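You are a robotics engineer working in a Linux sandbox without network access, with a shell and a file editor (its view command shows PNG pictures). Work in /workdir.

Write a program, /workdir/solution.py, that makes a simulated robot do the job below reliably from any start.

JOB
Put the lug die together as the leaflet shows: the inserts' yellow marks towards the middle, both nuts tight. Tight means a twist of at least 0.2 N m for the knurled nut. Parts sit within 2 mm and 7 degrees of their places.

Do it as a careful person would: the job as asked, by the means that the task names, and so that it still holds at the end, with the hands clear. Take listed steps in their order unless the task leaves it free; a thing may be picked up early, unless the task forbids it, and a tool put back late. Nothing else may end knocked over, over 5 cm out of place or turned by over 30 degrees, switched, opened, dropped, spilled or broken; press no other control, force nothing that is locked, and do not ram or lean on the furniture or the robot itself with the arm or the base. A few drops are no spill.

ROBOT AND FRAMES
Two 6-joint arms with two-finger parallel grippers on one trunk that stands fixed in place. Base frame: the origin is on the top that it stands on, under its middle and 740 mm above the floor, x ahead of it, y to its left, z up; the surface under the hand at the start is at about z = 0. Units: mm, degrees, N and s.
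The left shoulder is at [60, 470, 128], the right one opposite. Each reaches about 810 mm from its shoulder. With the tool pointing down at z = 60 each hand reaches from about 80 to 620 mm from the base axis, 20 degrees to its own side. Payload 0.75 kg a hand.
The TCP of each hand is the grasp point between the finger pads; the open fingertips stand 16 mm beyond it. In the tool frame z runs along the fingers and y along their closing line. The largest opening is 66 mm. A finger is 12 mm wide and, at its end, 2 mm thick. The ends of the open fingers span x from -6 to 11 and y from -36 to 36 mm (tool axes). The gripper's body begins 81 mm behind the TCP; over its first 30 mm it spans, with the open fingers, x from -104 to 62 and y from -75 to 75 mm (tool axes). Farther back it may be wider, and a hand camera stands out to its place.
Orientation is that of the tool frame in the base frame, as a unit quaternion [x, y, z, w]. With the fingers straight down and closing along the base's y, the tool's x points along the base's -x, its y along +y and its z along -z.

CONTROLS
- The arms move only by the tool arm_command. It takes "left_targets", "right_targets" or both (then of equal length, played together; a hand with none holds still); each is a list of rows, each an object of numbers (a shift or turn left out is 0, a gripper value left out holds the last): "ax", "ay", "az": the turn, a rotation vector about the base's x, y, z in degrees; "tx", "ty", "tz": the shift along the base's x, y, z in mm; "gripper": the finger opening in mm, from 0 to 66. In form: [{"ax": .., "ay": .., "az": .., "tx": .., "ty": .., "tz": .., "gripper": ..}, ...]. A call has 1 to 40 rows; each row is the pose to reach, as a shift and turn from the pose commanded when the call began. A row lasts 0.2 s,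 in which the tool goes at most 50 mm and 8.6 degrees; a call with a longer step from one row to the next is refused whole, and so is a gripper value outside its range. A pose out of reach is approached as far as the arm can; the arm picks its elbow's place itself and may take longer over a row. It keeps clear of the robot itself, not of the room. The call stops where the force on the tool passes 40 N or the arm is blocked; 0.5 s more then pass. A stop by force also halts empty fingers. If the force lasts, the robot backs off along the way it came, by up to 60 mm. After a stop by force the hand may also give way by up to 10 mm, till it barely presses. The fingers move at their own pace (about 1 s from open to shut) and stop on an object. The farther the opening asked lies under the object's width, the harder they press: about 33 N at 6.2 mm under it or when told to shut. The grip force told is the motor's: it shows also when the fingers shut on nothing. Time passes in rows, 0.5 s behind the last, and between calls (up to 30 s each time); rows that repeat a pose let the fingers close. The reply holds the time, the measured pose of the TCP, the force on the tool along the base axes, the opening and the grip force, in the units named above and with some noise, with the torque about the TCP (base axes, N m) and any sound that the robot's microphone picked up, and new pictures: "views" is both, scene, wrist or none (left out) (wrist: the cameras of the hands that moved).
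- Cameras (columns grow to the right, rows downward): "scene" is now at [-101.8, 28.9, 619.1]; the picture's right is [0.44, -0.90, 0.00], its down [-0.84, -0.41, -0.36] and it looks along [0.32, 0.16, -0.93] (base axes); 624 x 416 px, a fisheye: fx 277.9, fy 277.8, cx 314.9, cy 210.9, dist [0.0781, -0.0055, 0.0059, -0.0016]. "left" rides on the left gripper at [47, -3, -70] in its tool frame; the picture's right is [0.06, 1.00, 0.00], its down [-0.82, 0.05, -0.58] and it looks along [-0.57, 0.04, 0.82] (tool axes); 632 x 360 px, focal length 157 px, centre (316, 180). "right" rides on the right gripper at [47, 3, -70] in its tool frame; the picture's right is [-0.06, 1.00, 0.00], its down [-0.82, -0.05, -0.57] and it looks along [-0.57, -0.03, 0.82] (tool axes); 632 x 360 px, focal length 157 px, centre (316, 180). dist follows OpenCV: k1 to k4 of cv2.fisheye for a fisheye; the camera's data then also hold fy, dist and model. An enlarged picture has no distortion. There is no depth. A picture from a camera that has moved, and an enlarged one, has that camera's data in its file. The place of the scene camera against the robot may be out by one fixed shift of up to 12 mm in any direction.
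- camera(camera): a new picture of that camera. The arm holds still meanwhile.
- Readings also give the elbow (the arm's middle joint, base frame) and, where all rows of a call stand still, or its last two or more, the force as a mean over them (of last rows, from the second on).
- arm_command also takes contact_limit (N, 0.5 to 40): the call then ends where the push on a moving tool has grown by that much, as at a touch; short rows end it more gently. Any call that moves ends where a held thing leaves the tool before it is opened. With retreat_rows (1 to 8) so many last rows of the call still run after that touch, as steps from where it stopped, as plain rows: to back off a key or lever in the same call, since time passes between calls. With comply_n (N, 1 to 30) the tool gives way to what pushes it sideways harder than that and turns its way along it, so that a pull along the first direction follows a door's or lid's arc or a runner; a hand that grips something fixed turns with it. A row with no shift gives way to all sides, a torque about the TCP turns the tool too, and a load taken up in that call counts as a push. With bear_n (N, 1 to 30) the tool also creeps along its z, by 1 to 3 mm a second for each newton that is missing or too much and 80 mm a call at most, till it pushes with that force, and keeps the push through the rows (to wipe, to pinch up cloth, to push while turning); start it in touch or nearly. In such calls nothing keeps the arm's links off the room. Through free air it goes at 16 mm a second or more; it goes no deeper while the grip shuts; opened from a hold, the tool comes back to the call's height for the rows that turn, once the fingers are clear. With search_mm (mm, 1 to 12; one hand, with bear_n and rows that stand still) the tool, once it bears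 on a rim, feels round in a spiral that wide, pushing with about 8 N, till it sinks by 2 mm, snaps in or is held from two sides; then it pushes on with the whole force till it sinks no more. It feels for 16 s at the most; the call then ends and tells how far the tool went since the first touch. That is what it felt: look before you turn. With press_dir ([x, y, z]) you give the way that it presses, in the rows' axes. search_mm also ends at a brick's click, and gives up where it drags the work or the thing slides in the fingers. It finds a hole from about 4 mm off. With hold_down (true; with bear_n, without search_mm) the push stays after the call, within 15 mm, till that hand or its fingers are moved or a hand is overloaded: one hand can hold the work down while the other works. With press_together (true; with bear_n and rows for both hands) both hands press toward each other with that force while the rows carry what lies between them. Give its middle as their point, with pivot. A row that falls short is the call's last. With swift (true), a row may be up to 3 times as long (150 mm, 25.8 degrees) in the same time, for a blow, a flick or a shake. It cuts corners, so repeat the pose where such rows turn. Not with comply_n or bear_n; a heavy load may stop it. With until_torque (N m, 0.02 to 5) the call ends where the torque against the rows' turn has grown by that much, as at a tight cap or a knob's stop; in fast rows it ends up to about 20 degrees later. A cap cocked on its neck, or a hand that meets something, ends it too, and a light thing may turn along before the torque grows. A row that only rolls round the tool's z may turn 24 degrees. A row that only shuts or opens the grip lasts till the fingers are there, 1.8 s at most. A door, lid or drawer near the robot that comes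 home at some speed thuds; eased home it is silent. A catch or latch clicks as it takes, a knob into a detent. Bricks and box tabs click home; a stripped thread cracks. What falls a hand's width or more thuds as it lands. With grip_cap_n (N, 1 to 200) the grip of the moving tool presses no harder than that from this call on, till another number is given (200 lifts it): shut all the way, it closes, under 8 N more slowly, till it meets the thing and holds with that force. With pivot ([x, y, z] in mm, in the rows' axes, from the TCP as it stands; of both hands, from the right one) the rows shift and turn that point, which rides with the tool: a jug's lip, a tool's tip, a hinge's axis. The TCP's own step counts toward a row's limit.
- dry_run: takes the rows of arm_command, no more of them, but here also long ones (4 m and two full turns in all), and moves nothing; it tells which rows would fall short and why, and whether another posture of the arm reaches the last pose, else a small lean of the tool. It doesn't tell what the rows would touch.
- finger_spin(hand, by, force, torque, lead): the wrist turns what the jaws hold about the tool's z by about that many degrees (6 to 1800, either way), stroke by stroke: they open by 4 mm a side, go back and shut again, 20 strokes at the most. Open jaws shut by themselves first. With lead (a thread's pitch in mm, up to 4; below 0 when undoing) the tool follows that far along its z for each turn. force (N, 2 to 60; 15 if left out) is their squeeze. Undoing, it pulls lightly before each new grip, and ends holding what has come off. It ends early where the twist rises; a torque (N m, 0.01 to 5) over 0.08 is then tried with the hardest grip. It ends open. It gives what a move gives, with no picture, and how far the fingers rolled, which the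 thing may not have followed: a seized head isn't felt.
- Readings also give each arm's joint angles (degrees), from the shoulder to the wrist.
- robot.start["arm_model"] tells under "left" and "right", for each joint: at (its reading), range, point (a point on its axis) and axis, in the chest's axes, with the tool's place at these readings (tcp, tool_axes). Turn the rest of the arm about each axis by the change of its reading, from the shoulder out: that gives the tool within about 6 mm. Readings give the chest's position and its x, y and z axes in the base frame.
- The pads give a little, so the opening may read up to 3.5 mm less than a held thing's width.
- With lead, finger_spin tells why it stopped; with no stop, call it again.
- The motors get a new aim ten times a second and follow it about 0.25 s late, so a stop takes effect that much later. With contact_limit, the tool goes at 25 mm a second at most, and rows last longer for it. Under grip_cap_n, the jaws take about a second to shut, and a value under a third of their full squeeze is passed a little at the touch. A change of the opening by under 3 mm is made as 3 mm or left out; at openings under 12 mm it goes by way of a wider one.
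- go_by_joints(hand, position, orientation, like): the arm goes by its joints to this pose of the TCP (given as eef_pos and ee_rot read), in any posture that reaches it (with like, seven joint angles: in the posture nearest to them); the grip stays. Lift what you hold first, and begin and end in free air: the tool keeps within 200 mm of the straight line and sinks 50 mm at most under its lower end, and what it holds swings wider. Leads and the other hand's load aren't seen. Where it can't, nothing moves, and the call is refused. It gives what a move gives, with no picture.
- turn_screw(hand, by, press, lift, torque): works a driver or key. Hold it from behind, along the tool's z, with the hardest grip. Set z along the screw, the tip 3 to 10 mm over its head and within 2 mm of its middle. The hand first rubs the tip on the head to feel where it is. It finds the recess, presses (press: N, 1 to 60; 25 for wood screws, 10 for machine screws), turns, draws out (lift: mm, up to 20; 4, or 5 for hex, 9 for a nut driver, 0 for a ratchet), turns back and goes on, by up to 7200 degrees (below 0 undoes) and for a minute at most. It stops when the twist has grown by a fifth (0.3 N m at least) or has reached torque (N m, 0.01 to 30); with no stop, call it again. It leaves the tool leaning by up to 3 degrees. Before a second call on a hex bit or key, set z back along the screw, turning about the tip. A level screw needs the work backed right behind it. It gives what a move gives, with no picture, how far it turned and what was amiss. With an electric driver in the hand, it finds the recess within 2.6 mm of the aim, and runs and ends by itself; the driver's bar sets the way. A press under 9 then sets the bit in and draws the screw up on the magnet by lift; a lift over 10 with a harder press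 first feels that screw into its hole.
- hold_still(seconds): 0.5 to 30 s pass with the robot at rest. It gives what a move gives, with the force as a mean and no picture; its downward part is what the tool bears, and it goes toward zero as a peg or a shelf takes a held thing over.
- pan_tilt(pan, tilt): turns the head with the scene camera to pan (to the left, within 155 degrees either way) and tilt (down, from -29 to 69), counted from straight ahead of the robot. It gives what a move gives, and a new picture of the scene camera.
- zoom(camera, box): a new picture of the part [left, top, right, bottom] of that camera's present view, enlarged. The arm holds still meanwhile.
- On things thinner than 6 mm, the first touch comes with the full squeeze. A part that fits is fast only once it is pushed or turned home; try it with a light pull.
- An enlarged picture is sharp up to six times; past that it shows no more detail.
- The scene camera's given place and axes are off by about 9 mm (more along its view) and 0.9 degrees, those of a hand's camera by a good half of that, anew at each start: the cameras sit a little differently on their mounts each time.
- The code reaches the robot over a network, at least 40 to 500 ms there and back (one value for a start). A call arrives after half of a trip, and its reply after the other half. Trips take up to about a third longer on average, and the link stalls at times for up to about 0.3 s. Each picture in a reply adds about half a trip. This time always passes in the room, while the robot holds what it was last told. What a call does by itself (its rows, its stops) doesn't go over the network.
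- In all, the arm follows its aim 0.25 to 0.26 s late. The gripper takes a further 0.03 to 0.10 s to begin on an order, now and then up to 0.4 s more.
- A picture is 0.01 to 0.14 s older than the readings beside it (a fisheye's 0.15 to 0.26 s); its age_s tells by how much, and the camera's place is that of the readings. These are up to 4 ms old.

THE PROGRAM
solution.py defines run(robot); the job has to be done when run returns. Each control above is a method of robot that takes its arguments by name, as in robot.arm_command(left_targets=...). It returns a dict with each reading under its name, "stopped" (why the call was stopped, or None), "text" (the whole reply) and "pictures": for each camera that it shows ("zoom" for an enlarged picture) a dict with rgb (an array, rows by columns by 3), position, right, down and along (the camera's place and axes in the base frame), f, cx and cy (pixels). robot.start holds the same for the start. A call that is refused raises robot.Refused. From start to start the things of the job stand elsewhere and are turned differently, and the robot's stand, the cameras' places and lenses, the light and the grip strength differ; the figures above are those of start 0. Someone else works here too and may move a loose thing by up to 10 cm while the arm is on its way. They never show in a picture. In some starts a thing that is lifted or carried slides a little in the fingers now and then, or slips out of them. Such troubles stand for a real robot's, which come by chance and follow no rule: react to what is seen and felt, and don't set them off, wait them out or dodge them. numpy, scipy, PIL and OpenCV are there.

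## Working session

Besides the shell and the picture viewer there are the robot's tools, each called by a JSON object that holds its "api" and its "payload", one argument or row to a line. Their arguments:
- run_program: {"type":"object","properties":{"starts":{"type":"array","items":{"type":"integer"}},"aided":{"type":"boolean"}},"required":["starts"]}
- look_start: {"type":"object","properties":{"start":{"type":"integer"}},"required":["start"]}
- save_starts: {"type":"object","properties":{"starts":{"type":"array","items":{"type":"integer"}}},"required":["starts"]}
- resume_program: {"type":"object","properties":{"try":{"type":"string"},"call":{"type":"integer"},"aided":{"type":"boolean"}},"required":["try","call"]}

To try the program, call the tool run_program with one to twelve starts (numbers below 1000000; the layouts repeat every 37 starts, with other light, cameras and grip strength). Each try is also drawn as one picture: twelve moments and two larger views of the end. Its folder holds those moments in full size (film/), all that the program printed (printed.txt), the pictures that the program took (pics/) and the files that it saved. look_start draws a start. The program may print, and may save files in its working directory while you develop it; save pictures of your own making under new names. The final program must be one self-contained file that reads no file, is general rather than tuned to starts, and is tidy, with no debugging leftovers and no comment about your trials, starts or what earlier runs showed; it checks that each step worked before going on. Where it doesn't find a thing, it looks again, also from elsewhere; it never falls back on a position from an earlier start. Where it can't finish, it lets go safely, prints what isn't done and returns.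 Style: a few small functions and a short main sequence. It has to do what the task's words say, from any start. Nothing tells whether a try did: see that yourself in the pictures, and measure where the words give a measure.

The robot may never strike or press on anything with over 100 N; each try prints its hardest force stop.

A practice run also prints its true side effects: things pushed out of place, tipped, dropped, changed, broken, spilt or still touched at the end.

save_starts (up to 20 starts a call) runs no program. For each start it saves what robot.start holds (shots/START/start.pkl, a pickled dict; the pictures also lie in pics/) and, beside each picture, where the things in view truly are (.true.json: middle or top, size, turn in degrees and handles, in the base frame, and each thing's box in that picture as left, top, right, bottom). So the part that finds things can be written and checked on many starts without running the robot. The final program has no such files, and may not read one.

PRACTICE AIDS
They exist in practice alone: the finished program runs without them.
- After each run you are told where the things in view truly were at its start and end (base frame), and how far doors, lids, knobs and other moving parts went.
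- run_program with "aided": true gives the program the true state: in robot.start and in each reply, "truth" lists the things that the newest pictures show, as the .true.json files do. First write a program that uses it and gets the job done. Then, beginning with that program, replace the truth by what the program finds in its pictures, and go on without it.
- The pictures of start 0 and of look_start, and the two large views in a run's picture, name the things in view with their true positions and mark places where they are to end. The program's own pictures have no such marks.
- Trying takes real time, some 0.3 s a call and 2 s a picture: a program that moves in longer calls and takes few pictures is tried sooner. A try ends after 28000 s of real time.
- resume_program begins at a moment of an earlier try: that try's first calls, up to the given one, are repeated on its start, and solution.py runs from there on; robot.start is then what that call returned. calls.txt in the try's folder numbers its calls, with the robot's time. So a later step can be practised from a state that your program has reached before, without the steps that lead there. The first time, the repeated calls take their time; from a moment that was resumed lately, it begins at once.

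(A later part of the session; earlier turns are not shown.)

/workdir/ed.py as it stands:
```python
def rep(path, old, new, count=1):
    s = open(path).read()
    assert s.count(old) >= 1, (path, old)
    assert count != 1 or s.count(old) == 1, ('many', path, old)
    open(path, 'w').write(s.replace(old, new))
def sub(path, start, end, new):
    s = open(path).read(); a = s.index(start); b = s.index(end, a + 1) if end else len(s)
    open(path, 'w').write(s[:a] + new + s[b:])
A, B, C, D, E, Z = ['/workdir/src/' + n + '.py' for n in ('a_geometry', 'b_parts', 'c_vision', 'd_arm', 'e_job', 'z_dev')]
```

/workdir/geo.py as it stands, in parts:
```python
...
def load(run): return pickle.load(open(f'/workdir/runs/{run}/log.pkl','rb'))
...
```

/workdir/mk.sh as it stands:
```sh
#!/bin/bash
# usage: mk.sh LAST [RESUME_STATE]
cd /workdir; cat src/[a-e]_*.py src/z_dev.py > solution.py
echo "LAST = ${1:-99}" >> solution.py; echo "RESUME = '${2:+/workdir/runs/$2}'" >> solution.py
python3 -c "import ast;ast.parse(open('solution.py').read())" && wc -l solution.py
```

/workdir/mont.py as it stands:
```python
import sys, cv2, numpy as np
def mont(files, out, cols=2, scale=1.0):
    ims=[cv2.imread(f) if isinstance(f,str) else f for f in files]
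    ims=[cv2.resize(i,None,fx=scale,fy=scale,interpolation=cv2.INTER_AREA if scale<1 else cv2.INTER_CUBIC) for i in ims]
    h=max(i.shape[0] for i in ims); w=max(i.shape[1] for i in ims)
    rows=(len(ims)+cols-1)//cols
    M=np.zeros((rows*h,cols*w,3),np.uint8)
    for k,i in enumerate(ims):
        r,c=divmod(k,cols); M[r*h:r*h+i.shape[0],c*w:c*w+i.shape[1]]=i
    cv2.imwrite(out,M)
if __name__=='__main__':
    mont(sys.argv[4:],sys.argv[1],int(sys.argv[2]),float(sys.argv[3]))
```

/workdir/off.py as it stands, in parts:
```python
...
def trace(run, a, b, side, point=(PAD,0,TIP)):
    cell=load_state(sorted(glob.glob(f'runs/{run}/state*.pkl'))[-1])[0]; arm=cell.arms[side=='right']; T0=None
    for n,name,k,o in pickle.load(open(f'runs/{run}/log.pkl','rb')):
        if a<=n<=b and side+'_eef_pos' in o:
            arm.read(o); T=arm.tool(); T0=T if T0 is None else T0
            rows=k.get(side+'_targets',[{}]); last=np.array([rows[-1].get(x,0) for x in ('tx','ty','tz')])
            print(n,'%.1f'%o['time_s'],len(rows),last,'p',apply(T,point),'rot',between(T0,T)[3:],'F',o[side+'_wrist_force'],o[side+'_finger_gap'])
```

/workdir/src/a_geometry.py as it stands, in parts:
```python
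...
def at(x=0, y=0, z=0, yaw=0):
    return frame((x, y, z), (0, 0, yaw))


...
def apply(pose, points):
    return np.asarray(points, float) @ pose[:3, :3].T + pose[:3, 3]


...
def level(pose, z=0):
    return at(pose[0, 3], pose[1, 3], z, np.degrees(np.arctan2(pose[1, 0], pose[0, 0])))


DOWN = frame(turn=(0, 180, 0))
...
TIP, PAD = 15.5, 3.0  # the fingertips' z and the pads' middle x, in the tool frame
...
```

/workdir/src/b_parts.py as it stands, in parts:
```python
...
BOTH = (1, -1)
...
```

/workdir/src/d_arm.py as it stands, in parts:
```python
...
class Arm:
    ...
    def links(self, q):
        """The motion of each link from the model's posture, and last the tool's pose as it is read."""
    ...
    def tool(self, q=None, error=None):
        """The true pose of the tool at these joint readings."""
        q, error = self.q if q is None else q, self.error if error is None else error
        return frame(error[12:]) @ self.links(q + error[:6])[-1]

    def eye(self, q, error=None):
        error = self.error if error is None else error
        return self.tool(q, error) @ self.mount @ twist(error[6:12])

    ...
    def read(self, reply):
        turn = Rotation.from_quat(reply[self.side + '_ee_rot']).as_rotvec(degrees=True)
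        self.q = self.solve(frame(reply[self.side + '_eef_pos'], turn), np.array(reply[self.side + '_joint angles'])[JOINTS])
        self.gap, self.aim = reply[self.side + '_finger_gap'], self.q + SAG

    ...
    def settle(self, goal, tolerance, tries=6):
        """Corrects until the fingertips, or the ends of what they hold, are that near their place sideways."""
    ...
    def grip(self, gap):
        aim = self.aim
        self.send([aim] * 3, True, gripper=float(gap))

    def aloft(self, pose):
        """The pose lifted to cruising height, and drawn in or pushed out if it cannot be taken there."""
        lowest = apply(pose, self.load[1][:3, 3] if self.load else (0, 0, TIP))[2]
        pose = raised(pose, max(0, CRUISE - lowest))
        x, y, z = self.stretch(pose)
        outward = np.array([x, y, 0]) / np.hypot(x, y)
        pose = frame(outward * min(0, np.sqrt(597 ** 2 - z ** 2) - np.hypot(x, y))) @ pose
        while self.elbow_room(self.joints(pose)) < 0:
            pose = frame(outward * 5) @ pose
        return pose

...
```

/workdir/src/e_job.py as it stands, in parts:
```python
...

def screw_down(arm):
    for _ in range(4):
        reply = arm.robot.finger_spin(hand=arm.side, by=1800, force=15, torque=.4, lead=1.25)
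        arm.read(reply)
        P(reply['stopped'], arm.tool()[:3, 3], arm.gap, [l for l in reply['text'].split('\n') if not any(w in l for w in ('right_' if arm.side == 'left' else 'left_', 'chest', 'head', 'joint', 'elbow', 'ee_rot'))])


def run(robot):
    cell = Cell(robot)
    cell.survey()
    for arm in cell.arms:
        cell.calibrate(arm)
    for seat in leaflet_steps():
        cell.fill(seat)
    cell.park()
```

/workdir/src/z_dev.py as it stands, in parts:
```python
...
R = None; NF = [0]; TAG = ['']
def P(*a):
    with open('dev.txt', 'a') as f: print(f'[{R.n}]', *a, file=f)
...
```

View /workdir/start0/pics/000_scene.png

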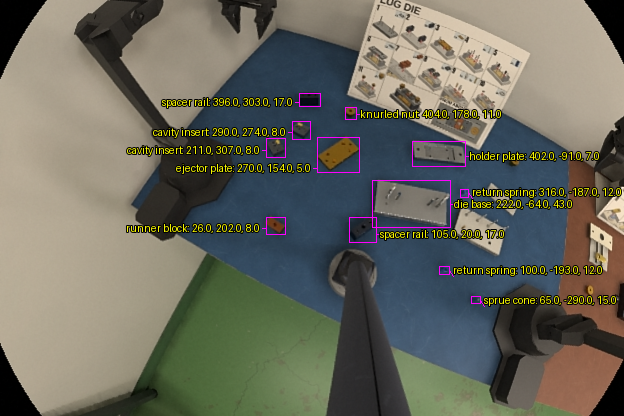

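```bash
cd /workdir && cat runs/021_start4/printed.txt | cut -c1-1500; echo; cat runs/022_start4/printed.txt | cut -c1-600; python3 - <<'E'
from off import *
trace('021_start4',849,870,'left')
trace('019_start4',560,600,'left')
E
grep -n "feel" runs/019_start4/dev.txt runs/018_start4/dev.txt | cut -c1-200
```

```text
 {self.side} arm was stopped: {reply['stopped']}")
<run_path>.Trouble: the left arm was stopped: stopped in row 4 (left hand): the held thing left the tool; the commanded pose is now the measured one

849 1585.8 5 [ 0.2   0.83 34.01] p [ 64.01 -55.21  37.9 ] rot [0. 0. 0.] F [-0.3, -0.6, -2.9] 26.5
850 1588.4 8 [ 0.04  2.22 89.12] p [ 63.66 -56.12 127.12] rot [ 0.1  -0.04  0.06] F [0.1, 5.2, -5.5] 26.5
851 1592.9 18 [145.61 139.41  -2.52] p [209.95  80.88 133.24] rot [-1.67 -0.05 -4.99] F [1.2, -4.3, -0.1] 26.5
852 1594.5 4 [  0.45   0.57 -25.27] p [211.59  82.28 112.38] rot [-1.25 -0.49 -5.23] F [1.1, -3.1, 0.6] 26.0
855 1597.2 3 [-1.13 -0.86  0.02] p [210.38  81.82 111.48] rot [-0.74 -0.14 -5.23] F [-1.3, 4.1, -3.1] 26.0
856 1598.6 3 [ 0.01 -0.48 -9.11] p [210.75  81.41 103.47] rot [-0.64 -0.22 -5.2 ] F [0.4, 1.8, -0.7] 26.0
857 1600.1 3 [-0.38  0.16 -1.11] p [209.58  81.38 101.99] rot [-0.7   0.1  -5.19] F [-0.5, 4.0, -1.9] 26.0
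858 1601.5 3 [0.71 0.2  0.4 ] p [209.77  81.29 103.89] rot [-0.7  0.1 -5.2] F [0.1, 0.8, -0.4] 26.0
859 1602.9 3 [ 0.53  0.24 -1.51] p [210.95  81.74 100.86] rot [-0.48 -0.19 -5.19] F [-0.6, 1.9, -0.7] 26.0
860 1604.3 3 [-0.61 -0.07  1.5 ] p [210.55  82.14 101.16] rot [-0.48 -0.19 -5.19] F [0.8, -1.2, 0.3] 26.0
861 1605.8 3 [-0.2  -0.47  1.21] p [210.39  81.73 102.78] rot [-0.51 -0.03 -5.04] F [0.3, -1.8, 0.3] 26.0
862 1607.2 3 [-0.07 -0.21 -4.  ] p [210.21  80.95 100.79] rot [-0.76  0.   -5.02] F [-1.5, 1.2, 0.3] 25.7
863 1608.7 3 [ 0.02 -0.1  -4.  ] p [210.69  78.66  99.81] rot [-1.46 -0.21 -5.01] F [0.4, -3.9, 4.5] 25.5
864 1614.6 3 [0 0 0] p [210.31  82.05  90.59] rot [-1.68 -0.35 -5.11] F [-1.0, 2.2, -0.7] 25.5
865 1616.0 3 [0. 0. 0.] p [210.21  82.05  90.59] rot [-1.68 -0.35 -5.11] F [-1.2, 1.9, -2.1] 25.5
866 1690.2 1 [0 0 0] p [211.15  79.11  91.97] rot [  -0.42    0.07 -156.82] F [2.5, -4.7, 0.4] 65.8
867 1755.5 1 [0 0 0] p [212.57  78.59  91.12] rot [  -1.54   -0.16 -143.14] F [-1.0, 2.9, -1.6] 40.8
868 1822.6 1 [0 0 0] p [212.82  77.64  87.44] rot [  -1.36   -0.26 -151.46] F [-0.1, 1.4, -0.8] 65.8
869 1886.9 1 [0 0 0] p [212.73  77.93  85.43] rot [  -1.41   -0.23 -148.77] F [0.4, 0.0, 0.0] 40.8
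870 1888.4 3 [0. 0. 0.] p [212.73  77.93  85.53] rot [  -1.41   -0.23 -148.77] F [-1.0, 1.2, -0.8] 35.9
560 1026.3 4 [  5.74  -5.96 -25.23] p [547.03 290.5   25.08] rot [0. 0. 0.] F [-2.2, 0.4, 0.6] 50.7
561 1027.8 3 [-1.19 -1.51  0.63] p [546.88 289.4   24.67] rot [ 0.48 -0.39  0.02] F [5.1, -1.7, 1.4] 50.7
562 1029.2 3 [-0.84 -0.52 -8.97] p [544.86 288.04  16.64] rot [ 0.23 -0.25 -0.51] F [-1.3, -0.4, 2.1] 50.7
563 1030.7 3 [ 1.03  0.95 -0.9 ] p [545.57 288.47  15.83] rot [ 0.31 -0.27 -0.38] F [-3.7, 0.6, 0.0] 50.7
564 1032.1 3 [ 0.35  0.48 -3.11] p [545.36 289.39  12.2 ] rot [ 0.2  -0.01 -0.55] F [-3.4, 0.5, -0.4] 50.7
565 1033.7 3 [0. 0. 0.] p [545.89 289.4   12.52] rot [ 0.14 -0.11 -0.43] F [-2.7, -0.1, -0.2] 40.8
566 1035.6 5 [-0.01  0.75 31.26] p [543.   289.86  32.47] rot [ 0.33  1.1  -0.32] F [-1.3, -0.5, -5.2] 40.8
567 1038.2 9 [-1.55  2.03 93.98] p [544.4  290.85 125.43] rot [ 0.66  1.14 -0.26] F [2.2, -1.6, -4.8] 40.8
568 1046.1 34 [-313.96 -296.72    1.12] p [226.49  -7.07 136.52] rot [ -0.58  -0.65 -42.69] F [-2.1, 5.0, -3.1] 40.8
569 1047.9 5 [ -1.44  -2.6  -41.33] p [225.08 -10.66  96.47] rot [  0.11  -0.76 -43.2 ] F [-0.4, -0.3, -1.7] 40.8
572 1050.5 3 [-0.7   2.78  0.  ] p [224.02  -8.5   93.7 ] rot [  0.39  -0.34 -43.28] F [1.4, -4.2, 0.4] 40.8
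573 1052.0 3 [ 0.21  0.5  -7.08] p [224.08  -5.56  87.83] rot [  0.68  -0.58 -43.23] F [-1.0, 4.3, -2.3] 40.8
574 1053.4 3 [ 0.24 -2.22 -1.2 ] p [224.71  -7.39  85.55] rot [  0.58  -0.55 -43.24] F [-2.5, 6.6, -3.4] 40.8
575 1054.8 3 [-0.39 -0.36  1.05] p [223.99  -9.45  87.01] rot [  0.14  -0.43 -42.74] F [1.1, -3.2, 0.7] 40.8
576 1056.3 3 [ 0.34  1.6  -0.4 ] p [224.09  -7.96  86.13] rot [  0.71  -0.59 -43.32] F [0.1, 0.9, -1.6] 40.8
577 1057.7 3 [ 0.2   0.1  -4.04] p [223.62  -7.93  84.38] rot [  0.36  -0.49 -43.28] F [-0.4, -0.3, 0.2] 40.8
578 1059.1 3 [-0.03 -0.11 -4.  ] p [224.62  -7.58  80.8 ] rot [  0.22  -0.93 -43.08] F [-1.1, 3.8, -1.3] 40.8
579 1060.5 3 [-0.04 -0.16 -6.  ] p [225.4   -9.77  80.79] rot [ -0.25  -1.14 -42.9 ] F [-2.3, 5.6, 3.5] 40.8
580 1065.2 3 [0 0 0] p [225.14 -11.05  68.94] rot [ -0.08  -0.55 -43.33] F [1.2, -0.8, 7.9] 40.8
581 1066.6 3 [0. 0. 0.] p [225.17 -11.06  68.94] rot [ -0.14  -0.64 -43.22] F [0.4, -1.9, 4.0] 40.8
582 1068.2 3 [0. 0. 0.] p [225.07 -11.29  69.06] rot [ -0.25  -0.62 -43.24] F [0.7, -3.2, 1.1] 50.7
583 1070.0 5 [ 0.11  0.64 31.11] p [223.99  -8.62  92.41] rot [  0.19  -0.02 -43.11] F [-1.3, 2.9, -2.9] 50.7
585 1072.4 4 [ 0.12  0.57 21.09] p [224.1   -9.13 113.93] rot [  0.4   -0.05 -43.26] F [-1.7, 1.8, -3.6] 50.7
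586 1075.2 10 [-41.9  170.5   -0.55] p [179.65 166.21 119.17] rot [ 23.49  17.61 -28.92] F [3.4, -6.7, 0.0] 50.7
587 1077.7 8 [ -1.58  -0.3  -79.35] p [177.41 167.87  43.48] rot [ 23.69  18.01 -29.18] F [-1.9, 4.8, -0.1] 50.7
589 1079.9 4 [  2.94  -0.42 -22.43] p [179.44 167.43  20.53] rot [ 24.62  18.29 -29.93] F [1.5, -1.4, 0.4] 50.7
590 1081.5 3 [ 0.85  0.58 -9.48] p [180.48 169.11  11.5 ] rot [ 24.63  18.26 -29.88] F [-2.0, 4.0, 1.2] 50.7
591 1083.0 3 [-0.18 -0.94 -3.42] p [180.82 167.84   7.81] rot [ 24.37  18.37 -29.66] F [-1.9, 3.4, -0.2] 50.7
592 1085.1 3 [0. 0. 0.] p [181.18 167.85   7.9 ] rot [ 24.44  18.09 -29.76] F [0.0, 1.1, 0.7] 40.8
593 1087.0 5 [ 0.33  0.83 31.17] p [180.47 170.09  34.82] rot [ 25.07  18.3  -29.91] F [-1.3, 1.2, -5.4] 40.8
594 1089.5 8 [-0.17  2.31 89.12] p [179.66 169.68 122.74] rot [ 25.16  18.42 -29.82] F [0.3, -1.9, -3.7] 40.8
595 1094.0 18 [  35.33 -128.16    3.99] p [217.41  42.07 129.09] rot [ 26.1   15.31 -41.41] F [-2.7, 8.5, -4.7] 40.8
596 1096.0 5 [ -1.18  -1.61 -36.78] p [215.68  40.21  91.28] rot [ 26.31  15.35 -42.14] F [1.2, -4.2, 0.7] 40.8
599 1098.6 3 [ 1.02  2.72 -0.04] p [215.71  43.75  88.66] rot [ 26.78  15.85 -41.97] F [-0.9, 2.8, -2.8] 40.8
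600 1100.0 3 [ 0.92 -0.75 -3.53] p [216.63  42.42  86.87] rot [ 26.49  15.37 -42.35] F [-0.7, 1.2, -0.8] 40.8
runs/019_start4/dev.txt:31:[580]   feel 0.33 [ 0.79 -3.36  0.33 -0.51  0.18 -0.18] 1065.2 it sank and bears again, or is held from two sides; the comm [' [-0.3, -1.0, -11.8]']
runs/019_start4/dev.txt:81:[678]   feel 4.50 [ 0.89  0.42  4.5   1.49 -0.11  0.86] 1249.6  ['h: [0.7, -2.4, -0.8]']
runs/019_start4/dev.txt:100:[714]   feel 5.37 [ 0.46 -3.    5.37  2.17 -0.66 -0.06] 1318.7  it sank and bears again, or is held from two sides; the com [': [-1.1, -5.1, -9.3]']
runs/019_start4/dev.txt:102:[717]   feel 3.66 [ 0.96  0.32  3.66  1.39 -0.09  1.17] 1339.3  ['h: [1.2, -1.9, -1.4]']
runs/019_start4/dev.txt:104:[720]   feel 2.27 [ 0.4   0.06  2.27  0.12 -0.21 -0.74] 1359.2  ['h: [0.3, -2.1, -0.6]']
runs/019_start4/dev.txt:138:[788]   feel 4.29 [-0.84  1.42  4.29  0.66 -1.13 -0.27] 1490.5  ['ch: [-0.8, 0.5, 0.1]']
runs/019_start4/dev.txt:140:[791]   feel 4.05 [ 1.1  -0.35  4.05 -0.15  1.3   0.74] 1510.4  ['ch: [1.4, 0.0, -0.2]']
runs/019_start4/dev.txt:142:[794]   feel 4.08 [-0.31  0.6   4.08 -0.08 -0.67  0.24] 1530.3  ['ch: [-0.7, 0.4, 0.0]']
runs/019_start4/dev.txt:144:[797]   feel 4.51 [-0.16  0.16  4.51  2.73 -1.56 -1.92] 1550.2  ['h: [-0.5, -0.3, 0.7]']
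runs/018_start4/dev.txt:16:[314]   feel -0.01 [-0.55  1.69 -0.01  1.41 -0.31 -0.16] 569.0 ["right joints allow a turn about the tool's z of: [170.0, -170.0]", 'the right tool went since the first touc
runs/018_start4/dev.txt:35:[348]   feel 1.18 [ 0.28  1.08  1.18  0.81 -0.51 -0.05] 638.7 ["right joints allow a turn about the tool's z of: [80.0, -260.0]", 'the right tool went since the first touch:
runs/018_start4/dev.txt:116:[522]   feel 14.13 [ 0.98 -0.32 14.13 -1.5  -0.44 -0.18] 945.7 ["left joints allow a turn about the tool's z of: [170.0, -180.0]", 'the left tool went since the first touch
runs/018_start4/dev.txt:119:[525]   feel 0.47 [-0.74  0.87  0.47 -0.68 -0.92 -0.07] 957.6 ["left joints allow a turn about the tool's z of: [170.0, -180.0]", 'the left tool went since the first touch:
```

```bash
cd /workdir && python3 - <<'E'
from ed import *
rep(D, '''    def aloft(self, pose):''', '''    def roll(self, angle, pace=23, **limit):
        """Turns the last joint alone, so that the tool rolls about its z; tells whether it was stopped."""
        turn = self.links(self.aim)[-1][:3, 2] * angle
        shares = np.linspace(0, 1, int(abs(angle) / pace) + 2)[1:]
        rows = [dict(zip(('ax', 'ay', 'az'), (turn * share).tolist())) for share in [*shares, 1, 1]]
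        aim, reply = self.aim, self.robot.arm_command(**{self.side + '_targets': rows}, **limit)
        self.read(reply)
        self.aim[:5] = self.aim[:5] if reply['stopped'] else aim[:5]
        return reply['stopped']

    def aloft(self, pose):''')
sub(E, 'def screw_down(arm):', 'def run(robot):', '''def screw_down(arm):
    def tell(tag):
        T = arm.tool(); L = R.last
        P(tag, 'j5 %.1f' % arm.q[5], apply(T, (0, 0, TIP)), 'tilt', np.degrees(T[:2, 2]), 'F', L[arm.side + '_wrist_force'], 'T', L[arm.side + '_torque'], arm.gap, str(L['stopped'])[:110])
    way = np.sign(arm.links(arm.q)[5][:3, :3] @ arm.axes[5] @ arm.tool()[:3, 2])
    P('way', way, arm.limits[5]); tell('start')
    nut = arm.tool() @ arm.load[1]
    tips = apply(arm.tool(), (0, 0, TIP))[2]
    for stroke in range(14):
        before = arm.q[5]
        if stroke == 1:
            for k in range(6): arm.roll(50, until_torque=.12); tell(' part')
            stopped = None
        else:
            stopped = arm.roll(160 - way * arm.q[5], 23 if stroke < 7 else 10, until_torque=.12)
        tell('stroke %d' % stroke)
        tips -= abs(arm.q[5] - before) / 360 * 1.25
        if stopped and stroke > 5: break
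        arm.grip(36); tell(' open')
        arm.roll(-160 - way * arm.q[5]); tell(' back')
        goal = at(*nut[:2, 3], tips) @ level(arm.tool() @ DOWN @ np.eye(4))[:4, :4] * 1 if 0 else None
        T = arm.tool(); goal = at(*nut[:2, 3], tips, np.degrees(np.arctan2(-T[0, 1], T[1, 1]))) @ DOWN @ at(z=-TIP)
        load, arm.load = arm.load, None
        arm.settle(goal, .6, 4)
        arm.load = load
        arm.grip(0); tell(' shut')
    for k in range(16):
        arm.roll(2); tell(' small')
        if abs(R.last[arm.side + '_torque'][2]) > .55: break


''')
E
./mk.sh 19 020_start4/state18.pkl
```

```text
1215 solution.py
```

{"api": "resume_program", "payload": {
  "try": "020_start4",
  "call": 834
}}

```text
start 4: the program ran to its end; ended at 1826 s after 124 calls; force stops 0; side effects: none; picture: runs/023_start4/film.png
truly, at the start (base frame, mm): die base middle [220.0, 13.0, 43.0], turned -81.0 degrees; spacer rail middle [306.0, 216.0, 17.0], turned 59.0 degrees; spacer rail middle [248.0, 359.0, 17.0], turned -153.0 degrees; ejector plate middle [349.0, 81.0, 5.0], turned 171.0 degrees; ejector pin middle [166.0, -231.0, 32.0], turned -73.0 degrees; ejector pin middle [176.0, -263.0, 32.0], turned -73.0 degrees; ejector pin middle [186.0, -294.0, 32.0], turned -73.0 degrees; ejector pin middle [196.0, -326.0, 32.0], turned -73.0 degrees; return spring middle [281.0, -136.0, 12.0], turned -18.0 degrees; return spring middle [520.0, -245.0, 12.0], turned -20.0 degrees; holder plate middle [413.0, 386.0, 7.0], turned 22.0 degrees; runner block middle [228.0, 270.0, 8.0], turned 119.0 degrees; cavity insert middle [178.0, 166.0, 8.0], turned -68.0 degrees; cavity insert middle [542.0, 289.0, 8.0], turned 141.0 degrees; sprue cone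 middle [309.0, -82.0, 15.0], turned 121.0 degrees; washer middle [298.0, -238.0, 15.0], turned -103.0 degrees
truly, at the end (base frame, mm): die base middle [220.0, 15.0, 43.0], turned -81.0 degrees; spacer rail middle [209.0, 77.0, 35.0], turned 99.0 degrees; spacer rail middle [229.0, -47.0, 35.0], turned 99.0 degrees; ejector plate middle [220.0, 15.0, 23.0], turned 99.0 degrees; ejector pin middle [203.0, 38.0, 47.0], turned -96.0 degrees; holder plate middle [219.0, 15.0, 59.0], turned -81.0 degrees; runner block middle [220.0, 14.0, 67.0], turned 99.0 degrees; cavity insert middle [215.0, 40.0, 67.0], turned -81.0 degrees; cavity insert middle [223.0, -12.0, 67.0], turned 99.0 degrees; core pin middle [229.0, 45.0, 77.0], turned 6.0 degrees; sprue cone middle [220.0, 14.0, 80.0], turned -169.0 degrees; washer middle [295.0, -242.0, 15.0], turned -86.0 degrees; knurled nut middle [209.0, 77.0, 77.0], turned -102.0 degrees; knurled nut middle [514.0, -313.0, 11.0], turned 120.0 degrees; washer rest middle [289.0, -267.0, 8.0], turned -103.0 degrees; thumb nut middle [231.0, -665.0, 7.0], turned -90.0 degrees
```

```bash
cd /workdir && grep -v "grip \|settle 0.6" runs/023_start4/dev.txt | cut -c1-220 | tail -75
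```

```text
[838]   fit 1 locate met 0.74 n 102 f 936 [-0.96  3.05  0.95 -0.04 -0.01 -0.01]
[840]   settle 1.5 in 2 [-0.23  0.29 -0.35  0.19 -0.01  0.06]
[846]   settle 1 in 6 [-0.37 -1.83  1.95 -0.38 -0.04  0.11]
[849]   settle 0.7 in 3 [-0.04 -0.19  0.64 -0.13 -0.08 -0.04]
[851] PUT nut [63.  0. 67.] turn 180
[855]   fit 2 check_hold met 0.76 n 103 f 897 [-0.6  -0.07 -0.19  0.    0.07  0.  ]
[856]   fit 3 locate met 0.65 n 740 f 412 [ 0.56  0.09  1.81 -0.08 -0.38 -0.04]
[858]   settle 0.45 in 1 [ 0.32 -0.22  0.41 -0.13 -0.05 -0.11]
[862]   sink 8.58 in 4 [-0.41  0.9   8.58  0.04 -0.04 -0.05] F [-0.4, 4.1, 5.6]
[863]   feel 7.77 [-0.1  -0.48  7.77 -1.41  0.87 -0.43] 1624.4  ['h: [0.5, -0.6, -1.0]']
[864] way -1.0 [-175.  175.]
[864] start j5 -7.7 [210.82  78.8   89.84] tilt [-0.82 -1.23] F [1.5, -15.8, 6.2] T [0.24, -0.08, 0.02] 25.5 None
[865] stroke 0 j5 -159.9 [210.33  80.17  88.  ] tilt [ 0.58 -3.75] F [0.8, -13.2, 7.5] T [0.41, -0.16, 0.05] 25.5 None
[866]  open j5 -159.9 [213.38  83.64  86.15] tilt [ 0.64 -3.39] F [1.9, -5.6, 1.6] T [0.0, -0.02, 0.02] 35.6 None
[867]  back j5 158.7 [214.71  86.44  78.58] tilt [-0.97 -2.87] F [5.1, -8.3, -0.1] T [0.15, 0.12, 0.0] 35.6 None
[872]  shut j5 161.4 [210.46  79.09  88.27] tilt [0.07 0.01] F [0.7, -5.1, 2.4] T [0.23, 0.06, 0.01] 26.0 None
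[873]  part j5 112.2 [209.19  78.73  87.95] tilt [0.29 0.13] F [-1.8, -0.7, 2.3] T [0.09, 0.03, 0.03] 25.5 None
[874]  part j5 62.3 [209.28  80.5   87.81] tilt [0.31 0.39] F [0.3, -2.3, 3.4] T [0.15, 0.2, 0.08] 25.5 None
[875]  part j5 12.2 [210.32  81.1   87.84] tilt [0.38 0.04] F [0.0, -2.9, 6.9] T [0.31, 0.22, 0.06] 25.5 None
[876]  part j5 -38.0 [211.45  81.06  87.55] tilt [ 0.43 -0.12] F [0.4, -1.5, 4.1] T [0.37, 0.22, 0.03] 25.5 None
[877]  part j5 -88.4 [211.84  80.04  87.41] tilt [ 0.22 -0.54] F [1.5, -3.3, 1.2] T [0.46, 0.18, 0.05] 25.5 None
[878]  part j5 -138.3 [211.71  78.93  87.56] tilt [-0.02 -0.87] F [-0.5, 3.4, -1.0] T [-0.13, -0.03, 0.06] 25.5 None
[878] stroke 1 j5 -138.3 [211.71  78.93  87.56] tilt [-0.02 -0.87] F [-0.5, 3.4, -1.0] T [-0.13, -0.03, 0.06] 25.5 None
[879]  open j5 -138.8 [211.59  79.5   87.74] tilt [-0.08 -0.63] F [-1.9, 3.2, -2.2] T [-0.3, -0.02, 0.04] 36.4 None
[880]  back j5 159.8 [210.43  79.74  90.7 ] tilt [-0.07 -0.17] F [-3.2, 6.4, -3.0] T [-0.2, -0.13, -0.06] 36.4 None
[883]  shut j5 159.6 [210.62  79.05  88.69] tilt [-0.15 -0.09] F [0.1, 1.2, -0.6] T [-0.11, 0.05, 0.0] 26.5 None
[884] stroke 2 j5 -160.1 [210.58  80.24  87.74] tilt [-0.47 -0.42] F [-0.1, 3.3, 0.2] T [-0.04, 0.07, 0.07] 25.5 None
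[885]  open j5 -160.3 [210.48  80.34  88.04] tilt [-0.47 -0.42] F [-1.6, 5.7, -1.1] T [-0.23, -0.05, 0.05] 36.4 None
[886]  back j5 160.2 [209.66  79.15  89.79] tilt [ 0.09 -0.16] F [-2.1, 4.2, -1.0] T [-0.05, -0.03, -0.03] 36.4 None
[889]  shut j5 160.2 [210.95  79.64  87.05] tilt [0.   0.24] F [-2.9, 2.3, 0.4] T [-0.17, -0.04, 0.01] 25.5 None
[890] stroke 3 j5 -160.0 [210.63  79.79  86.01] tilt [-0.27 -0.25] F [-2.4, 6.9, -1.2] T [-0.28, -0.1, 0.01] 25.5 None
[891]  open j5 -160.0 [210.7   79.93  86.3 ] tilt [-0.33 -0.1 ] F [-1.6, 5.1, -1.6] T [-0.21, -0.05, 0.01] 36.4 None
[892]  back j5 159.9 [211.29  80.41  86.65] tilt [0.09 0.16] F [-1.5, 2.0, -1.8] T [-0.02, -0.04, -0.06] 36.4 None
[897]  shut j5 159.8 [210.55  78.83  85.49] tilt [-0.14 -0.09] F [2.6, -4.2, -0.1] T [0.19, 0.02, 0.03] 25.7 None
[898] stroke 4 j5 -159.7 [211.24  79.25  84.63] tilt [-0.32 -0.36] F [-0.2, 4.5, -4.4] T [-0.28, -0.1, 0.1] 25.5 None
[899]  open j5 -159.9 [210.8   79.49  85.61] tilt [-0.38 -0.21] F [-1.7, 4.9, -2.6] T [-0.24, -0.03, 0.02] 35.6 None
[900]  back j5 159.8 [210.66  79.66  85.78] tilt [-0.06 -0.01] F [0.8, -0.3, -0.6] T [0.04, 0.03, -0.03] 35.6 None
[905]  shut j5 159.8 [210.79  79.27  85.77] tilt [ 0.1 -0. ] F [-1.3, 2.8, -0.2] T [-0.12, 0.0, 0.01] 26.0 None
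[906] stroke 5 j5 -159.6 [211.31  79.29  84.73] tilt [-0.06 -0.6 ] F [-2.0, 2.3, -0.3] T [-0.28, -0.04, 0.04] 25.5 None
[907]  open j5 -159.8 [211.31  79.49  84.83] tilt [-0.05 -0.6 ] F [-1.6, 1.9, -0.3] T [-0.19, 0.02, 0.03] 35.6 None
[908]  back j5 159.8 [211.04  79.83  86.37] tilt [ 0.26 -0.17] F [-3.7, 6.1, -2.3] T [-0.19, -0.15, -0.03] 35.6 None
[913]  shut j5 159.9 [210.67  79.05  83.88] tilt [-0.06 -0.01] F [2.6, -6.1, 2.9] T [0.26, 0.08, 0.0] 26.0 None
[914] stroke 6 j5 -160.1 [211.23  79.38  82.73] tilt [-0.05 -0.6 ] F [0.1, -0.6, 0.2] T [-0.3, -0.13, 0.03] 25.5 None
[915]  open j5 -160.2 [210.68  80.56  82.8 ] tilt [-0.16 -0.3 ] F [-0.7, 1.3, -1.1] T [-0.2, -0.03, 0.0] 35.6 None
[916]  back j5 159.8 [209.98  80.88  84.36] tilt [0.02 0.08] F [-0.7, 1.2, -1.2] T [0.06, -0.02, -0.02] 35.6 None
[921]  shut j5 159.7 [210.71  78.98  82.89] tilt [ 0.03 -0.25] F [2.6, -5.1, -1.2] T [0.24, 0.12, 0.01] 26.0 None
[922] stroke 7 j5 -159.7 [211.46  78.97  82.13] tilt [ 0.05 -0.64] F [0.2, -1.7, -0.5] T [-0.15, 0.04, 0.05] 25.7 None
[923]  open j5 -159.8 [211.01  80.15  82.2 ] tilt [-0.06 -0.34] F [-0.4, 2.3, -1.4] T [-0.25, -0.03, 0.01] 35.6 None
[924]  back j5 159.4 [209.06  80.62  82.48] tilt [-0.13 -0.09] F [-1.9, 3.3, -2.0] T [-0.04, -0.05, 0.0] 35.6 None
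[929]  shut j5 159.5 [210.7   80.01  81.24] tilt [0.02 0.24] F [0.0, -0.3, 0.6] T [0.07, 0.02, 0.0] 26.5 None
[930] stroke 8 j5 -160.1 [210.6   79.82  80.18] tilt [-0.07 -0.09] F [-2.3, 4.8, -3.3] T [-0.26, -0.23, 0.0] 26.5 None
[931]  open j5 -160.1 [210.6   79.82  80.28] tilt [-0.07 -0.09] F [0.1, 0.7, -1.2] T [-0.05, -0.05, 0.04] 36.4 None
[932]  back j5 160.0 [210.62  79.35  82.36] tilt [ 0.1 -0. ] F [-1.3, 4.4, -1.8] T [-0.18, -0.02, -0.03] 36.4 None
[935]  shut j5 159.8 [210.72  79.02  80.98] tilt [ 0.02 -0.08] F [-1.0, 0.2, 0.1] T [-0.12, -0.01, 0.04] 26.5 None
[936]   !! arm_command stopped in row 15 (left hand): the torque grew by the amount asked; the commanded pose is now the measured one []
[936] stroke 9 j5 35.1 [211.27  79.45  80.46] tilt [ 0.65 -0.4 ] F [-0.4, 0.0, -0.2] T [-0.14, -0.16, -0.16] 26.5 stopped in row 15 (left hand): the torque grew by the amount asked; the commanded pose is now the measured
[937]  small j5 34.2 [211.22  79.46  80.47] tilt [ 0.45 -0.35] F [0.9, -3.9, 0.2] T [0.08, -0.13, 0.16] 26.5 None
[938]  small j5 32.7 [211.12  79.59  80.36] tilt [ 0.5  -0.26] F [0.7, -0.4, 0.3] T [-0.41, 0.03, 0.16] 26.5 None
[939]  small j5 30.4 [211.03  79.68  80.36] tilt [ 0.53 -0.28] F [3.3, -6.6, 4.5] T [0.23, 0.12, 0.17] 26.3 None
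[940]  small j5 28.7 [211.04  79.71  80.35] tilt [ 0.59 -0.2 ] F [3.1, -7.3, 4.0] T [0.25, 0.14, 0.15] 26.3 None
[941]  small j5 26.2 [210.85  80.    80.25] tilt [ 0.62 -0.23] F [0.8, -1.1, 1.1] T [-0.04, 0.06, -0.01] 25.7 None
[942]  small j5 24.6 [210.35  80.46  80.22] tilt [ 0.73 -0.04] F [0.4, -0.8, 1.3] T [-0.03, 0.07, 0.07] 25.5 None
[943]  small j5 22.6 [210.33  80.46  80.22] tilt [ 0.65 -0.03] F [0.3, -3.3, 2.1] T [0.07, 0.09, 0.16] 25.5 None
[944]  small j5 21.2 [210.24  80.46  80.22] tilt [ 0.67 -0.05] F [0.7, -3.2, 0.9] T [0.14, 0.09, 0.23] 25.5 None
[945]  small j5 19.2 [210.25  80.55  80.22] tilt [ 0.7  -0.07] F [1.6, -3.5, 1.8] T [0.07, 0.12, 0.23] 25.5 None
[946]  small j5 17.3 [210.23  80.55  80.23] tilt [ 0.62 -0.05] F [2.3, -3.4, 1.5] T [0.14, 0.1, 0.26] 25.5 None
[947]  small j5 15.4 [210.26  80.54  80.22] tilt [ 0.75 -0.13] F [1.6, -2.4, 0.4] T [0.06, 0.08, 0.3] 25.5 None
[948]  small j5 13.5 [210.24  80.64  80.23] tilt [ 0.68 -0.1 ] F [-0.2, -1.8, 0.1] T [0.06, 0.1, 0.32] 25.5 None
[949]  small j5 11.7 [210.25  80.64  80.23] tilt [ 0.7  -0.13] F [0.0, -1.1, 0.2] T [-0.01, -0.01, 0.31] 25.5 None
[950]  small j5 9.4 [210.24  80.64  80.23] tilt [ 0.63 -0.11] F [0.5, -1.6, 1.2] T [0.06, 0.1, 0.34] 25.5 None
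[951]  small j5 7.5 [210.27  80.62  80.23] tilt [ 0.76 -0.19] F [-0.3, -1.7, 1.4] T [0.03, 0.11, 0.36] 25.5 None
[952]  small j5 5.9 [210.29  80.78  80.1 ] tilt [ 0.9  -0.02] F [1.6, -4.4, 3.4] T [0.19, 0.3, 0.38] 25.5 None
[955]   fit 4 locate met 0.55 n 857 f 445 [-0.13 -0.67  0.19 -0.33 -0.47 -0.02]
[955]   fit 5 locate_guest met 0.78 n 104 f 445 [ 0.86  0.26  0.26 -0.01  0.91 -0.  ]
[955] end of steps
```

```bash
cd /workdir
ls shots | tr '\n' ' '; head -c 900 shots/4/pics/*scene*.true.json; grep -n "grip 0" runs/016_start4/dev.txt runs/018_start4/dev.txt runs/019_start4/dev.txt | awk '{print $NF}' | tr '\n' ' '; grep -h "check_hold\|PUT" runs/016_start4/dev.txt runs/018_start4/dev.txt runs/019_start4/dev.txt | cut -c1-120
```

```text
0 1 10 11 12 13 14 15 16 17 18 19 2 3 4 5 6 7 8 9 {"time_s": 0.0, "things": [{"name": "die base", "centre": [220.0, 13.0, 43.0], "size": [180.0, 85.0, 86.0], "yaw": -81.0, "tilt": 0, "foot_top_z": [0.0, 86.0], "box": [243, 165, 322, 221]}, {"name": "spacer rail", "centre": [306.0, 216.0, 17.0], "size": [22.0, 56.0, 34.0], "yaw": 59.0, "tilt": 0, "foot_top_z": [0.0, 34.0], "box": [190, 163, 212, 190]}, {"name": "spacer rail", "centre": [248.0, 359.0, 17.0], "size": [22.0, 56.0, 34.0], "yaw": -153.0, "tilt": 0, "foot_top_z": [0.0, 34.0], "box": [139, 196, 166, 219]}, {"name": "ejector plate", "centre": [349.0, 81.0, 5.0], "size": [100.0, 50.0, 10.0], "yaw": 171.0, "tilt": 0, "foot_top_z": [0.0, 10.0], "box": [240, 138, 261, 172]}, {"name": "ejector pin", "centre": [166.0, -231.0, 32.0], "size": [8.0, 8.0, 51.0], "yaw": -73.0, "tilt": 0, "foot_top_z": [6.0, 57.0]}, {"name": "ejector pin", "centre": [176.0, -263.0, 32.0], "size": [8.0, 8.0,55.9 55.9 49.7 2.6 2.6 2.6 2.6 10.9 10.9 53.8 40.8 40.8 40.8 10.4 3.4 3.1 16.4 16.6 [138] PUT rail [63.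  0. 17.] turn 180
[142]   fit 4 check_hold met 0.83 n 172 f 715 [-0.01  0.05  0.49  0.04  0.01  0.24]
[220] PUT rail [-63.   0.  17.] turn 180
[224]   fit 9 check_hold met 0.85 n 172 f 724 [ 0.19  0.02  0.36 -0.04 -0.22 -0.01]
[261] PUT ejector plate [ 0.  0. 17.] turn 180
[265]   fit 14 check_hold met 0.95 n 274 f 285 [ 0.52  0.02 -0.18  0.03 -0.5  -0.07]
[303] PUT ejector pin [26.5 13.  20. ] turn -30
[307]   fit 3 check_hold met 0.55 n 41 f 926 [-0.33 -0.04 -0.03  0.01 -0.03  0.  ]
[333] PUT ejector pin [ 26.5 -13.   20. ] turn -120
[337]   fit 10 check_hold met 0.69 n 44 f 942 [ 0.23 -0.29  0.01 -0.    0.01  0.  ]
[365] PUT ejector pin [-26.5  13.   20. ] turn 30
[369]   fit 17 check_hold met 0.69 n 38 f 936 [ 0.16 -0.17  0.03  0.   -0.01 -0.  ]
[396] PUT ejector pin [-26.5 -13.   20. ] turn -60
[400]   fit 24 check_hold met 0.49 n 42 f 942 [ 0.47 -0.27  0.03  0.    0.   -0.  ]
[425] PUT spring [40.5  0.  27. ] turn 0
[429]   fit 30 check_hold met 0.86 n 57 f 936 [ 0.23 -0.11  0.12  0.03  0.2  -0.  ]
[466] PUT spring [-40.5   0.   27. ] turn 0
[470]   fit 35 check_hold met 0.62 n 63 f 942 [ 0.06 -0.04  0.15  0.06  0.19  0.  ]
[505] PUT holder plate [ 0.  0. 51.] turn 180
[509]   fit 40 check_hold met 0.87 n 386 f 224 [ 0.2   0.07  0.3  -0.02 -0.53 -0.09]
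[538] PUT runner block [ 0.   0.  57.5] turn 180
[542]   fit 2 check_hold met 0.87 n 111 f 942 [ 0.3   0.01 -0.13 -0.03 -0.06  0.24]
[566] PUT insert [-26.5   0.   57.5] turn 0
[570]   fit 9 check_hold met 0.59 n 229 f 806 [-0.44 -0.04  1.11  0.06  0.08 -0.1 ]
[593] PUT insert [26.5 -0.  57.5] turn 0
[597]   fit 15 check_hold met 0.79 n 240 f 735 [ 0.27 -0.04  0.13  0.05 -0.15 -0.01]
[630] PUT sprue cone [ 0.   0.  63.5] turn -30
[634]   fit 21 check_hold met 0.82 n 20 f 936 [ 0.63 -0.3   0.1   0.03  0.1  -0.  ]
[661] PUT core pin [-26.5   4.4  57.5] turn -15
[665]   fit 28 check_hold met 0.73 n 41 f 942 [ 0.41  0.01  0.   -0.02 -0.02  0.  ]
[698] PUT core pin [26.5 -4.4 57.5] turn 180
[702]   fit 35 check_hold met 0.53 n 48 f 936 [ 0.28  0.02 -0.   -0.04  0.04  0.  ]
[736] PUT washer [63.  0. 65.] turn 180
[741]   fit 42 check_hold met 0.41 n 61 f 936 [-0.05 -0.15  0.09 -0.   -0.04 -0.  ]
[770] PUT washer [-63.   0.  65.] turn 0
[774]   fit 48 check_hold met 0.35 n 61 f 936 [-0.08 -0.19  0.04 -0.   -0.04 -0.  ]
```

```bash
cd /workdir && python3 - <<'E'
from off import *
import json
for s in range(20):
    st=pickle.load(open(f'shots/{s}/start.pkl','rb'))
    th={}
    for f in glob.glob(f'shots/{s}/pics/*.true.json'):
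        for t in json.load(open(f))['things']: th[(t['name'],tuple(t['centre']))]=t
    b=[t for t in th.values() if t['name']=='die base']
    if not b: print(s,'no base'); continue
    b=b[0]; T=at(*b['centre'][:2],0,b['yaw'])
    def d(p): return [int(np.hypot(p[0]-60,p[1]-470*k)) for k in BOTH]
    o=[(t['name'][:8],d(t['centre'])) for t in th.values() if t['name'] in('pin stand','washer rest') or 'stand' in t['name']]
    print(s,b['centre'][:2],b['yaw'],'studs',[d(apply(T,(63*k,0,0))) for k in BOTH],o,len(th))
E
```

```text
0 [222.0, -64.0] 106.0 studs [[495, 488], [621, 389]] [] 16
1 [283.0, 34.0] -87.0 studs [[547, 495], [432, 607]] [('washer r', [771, 259])] 16
2 [229.0, -40.0] -90.0 studs [[597, 404], [477, 521]] [] 16
3 [135.0, 37.0] -87.0 studs [[502, 450], [376, 574]] [] 16
4 [220.0, 13.0] -81.0 studs [[546, 453], [422, 565]] [] 16
5 [188.0, -11.0] 87.0 studs [[438, 538], [558, 415]] [('washer r', [757, 280])] 16
6 [231.0, -34.0] -108.0 studs [[583, 405], [483, 531]] [] 16
7 [206.0, -53.0] 2.0 studs [[561, 468], [531, 423]] [] 16
8 [117.0, -27.0] -82.0 studs [[563, 386], [437, 507]] [('washer r', [683, 319]), ('pin stan', [728, 213])] 14
9 [214.0, 0.0] -83.0 studs [[556, 438], [432, 552]] [] 16
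10 [290.0, -24.0] -92.0 studs [[601, 445], [489, 559]] [] 16
11 [244.0, 35.0] -98.0 studs [[527, 476], [419, 599]] [] 16
12 [223.0, 1.0] -108.0 studs [[548, 435], [447, 561]] [] 16
13 [232.0, -27.0] -79.0 studs [[588, 423], [463, 529]] [] 16
14 [256.0, 0.0] -90.0 studs [[567, 451], [451, 567]] [('washer r', [752, 383]), ('pin stan', [716, 273])] 16
15 [206.0, -17.0] -79.0 studs [[571, 421], [445, 531]] [('washer r', [809, 254])] 16
16 [256.0, 0.0] -90.0 studs [[567, 451], [451, 567]] [('washer r', [822, 351])] 16
17 [222.0, 39.0] -90.0 studs [[519, 474], [402, 594]] [('washer r', [772, 296])] 16
18 [217.0, 16.0] -80.0 studs [[542, 456], [418, 567]] [] 16
19 [8.0, -160.0] -92.0 studs [[695, 252], [569, 376]] [] 16
```

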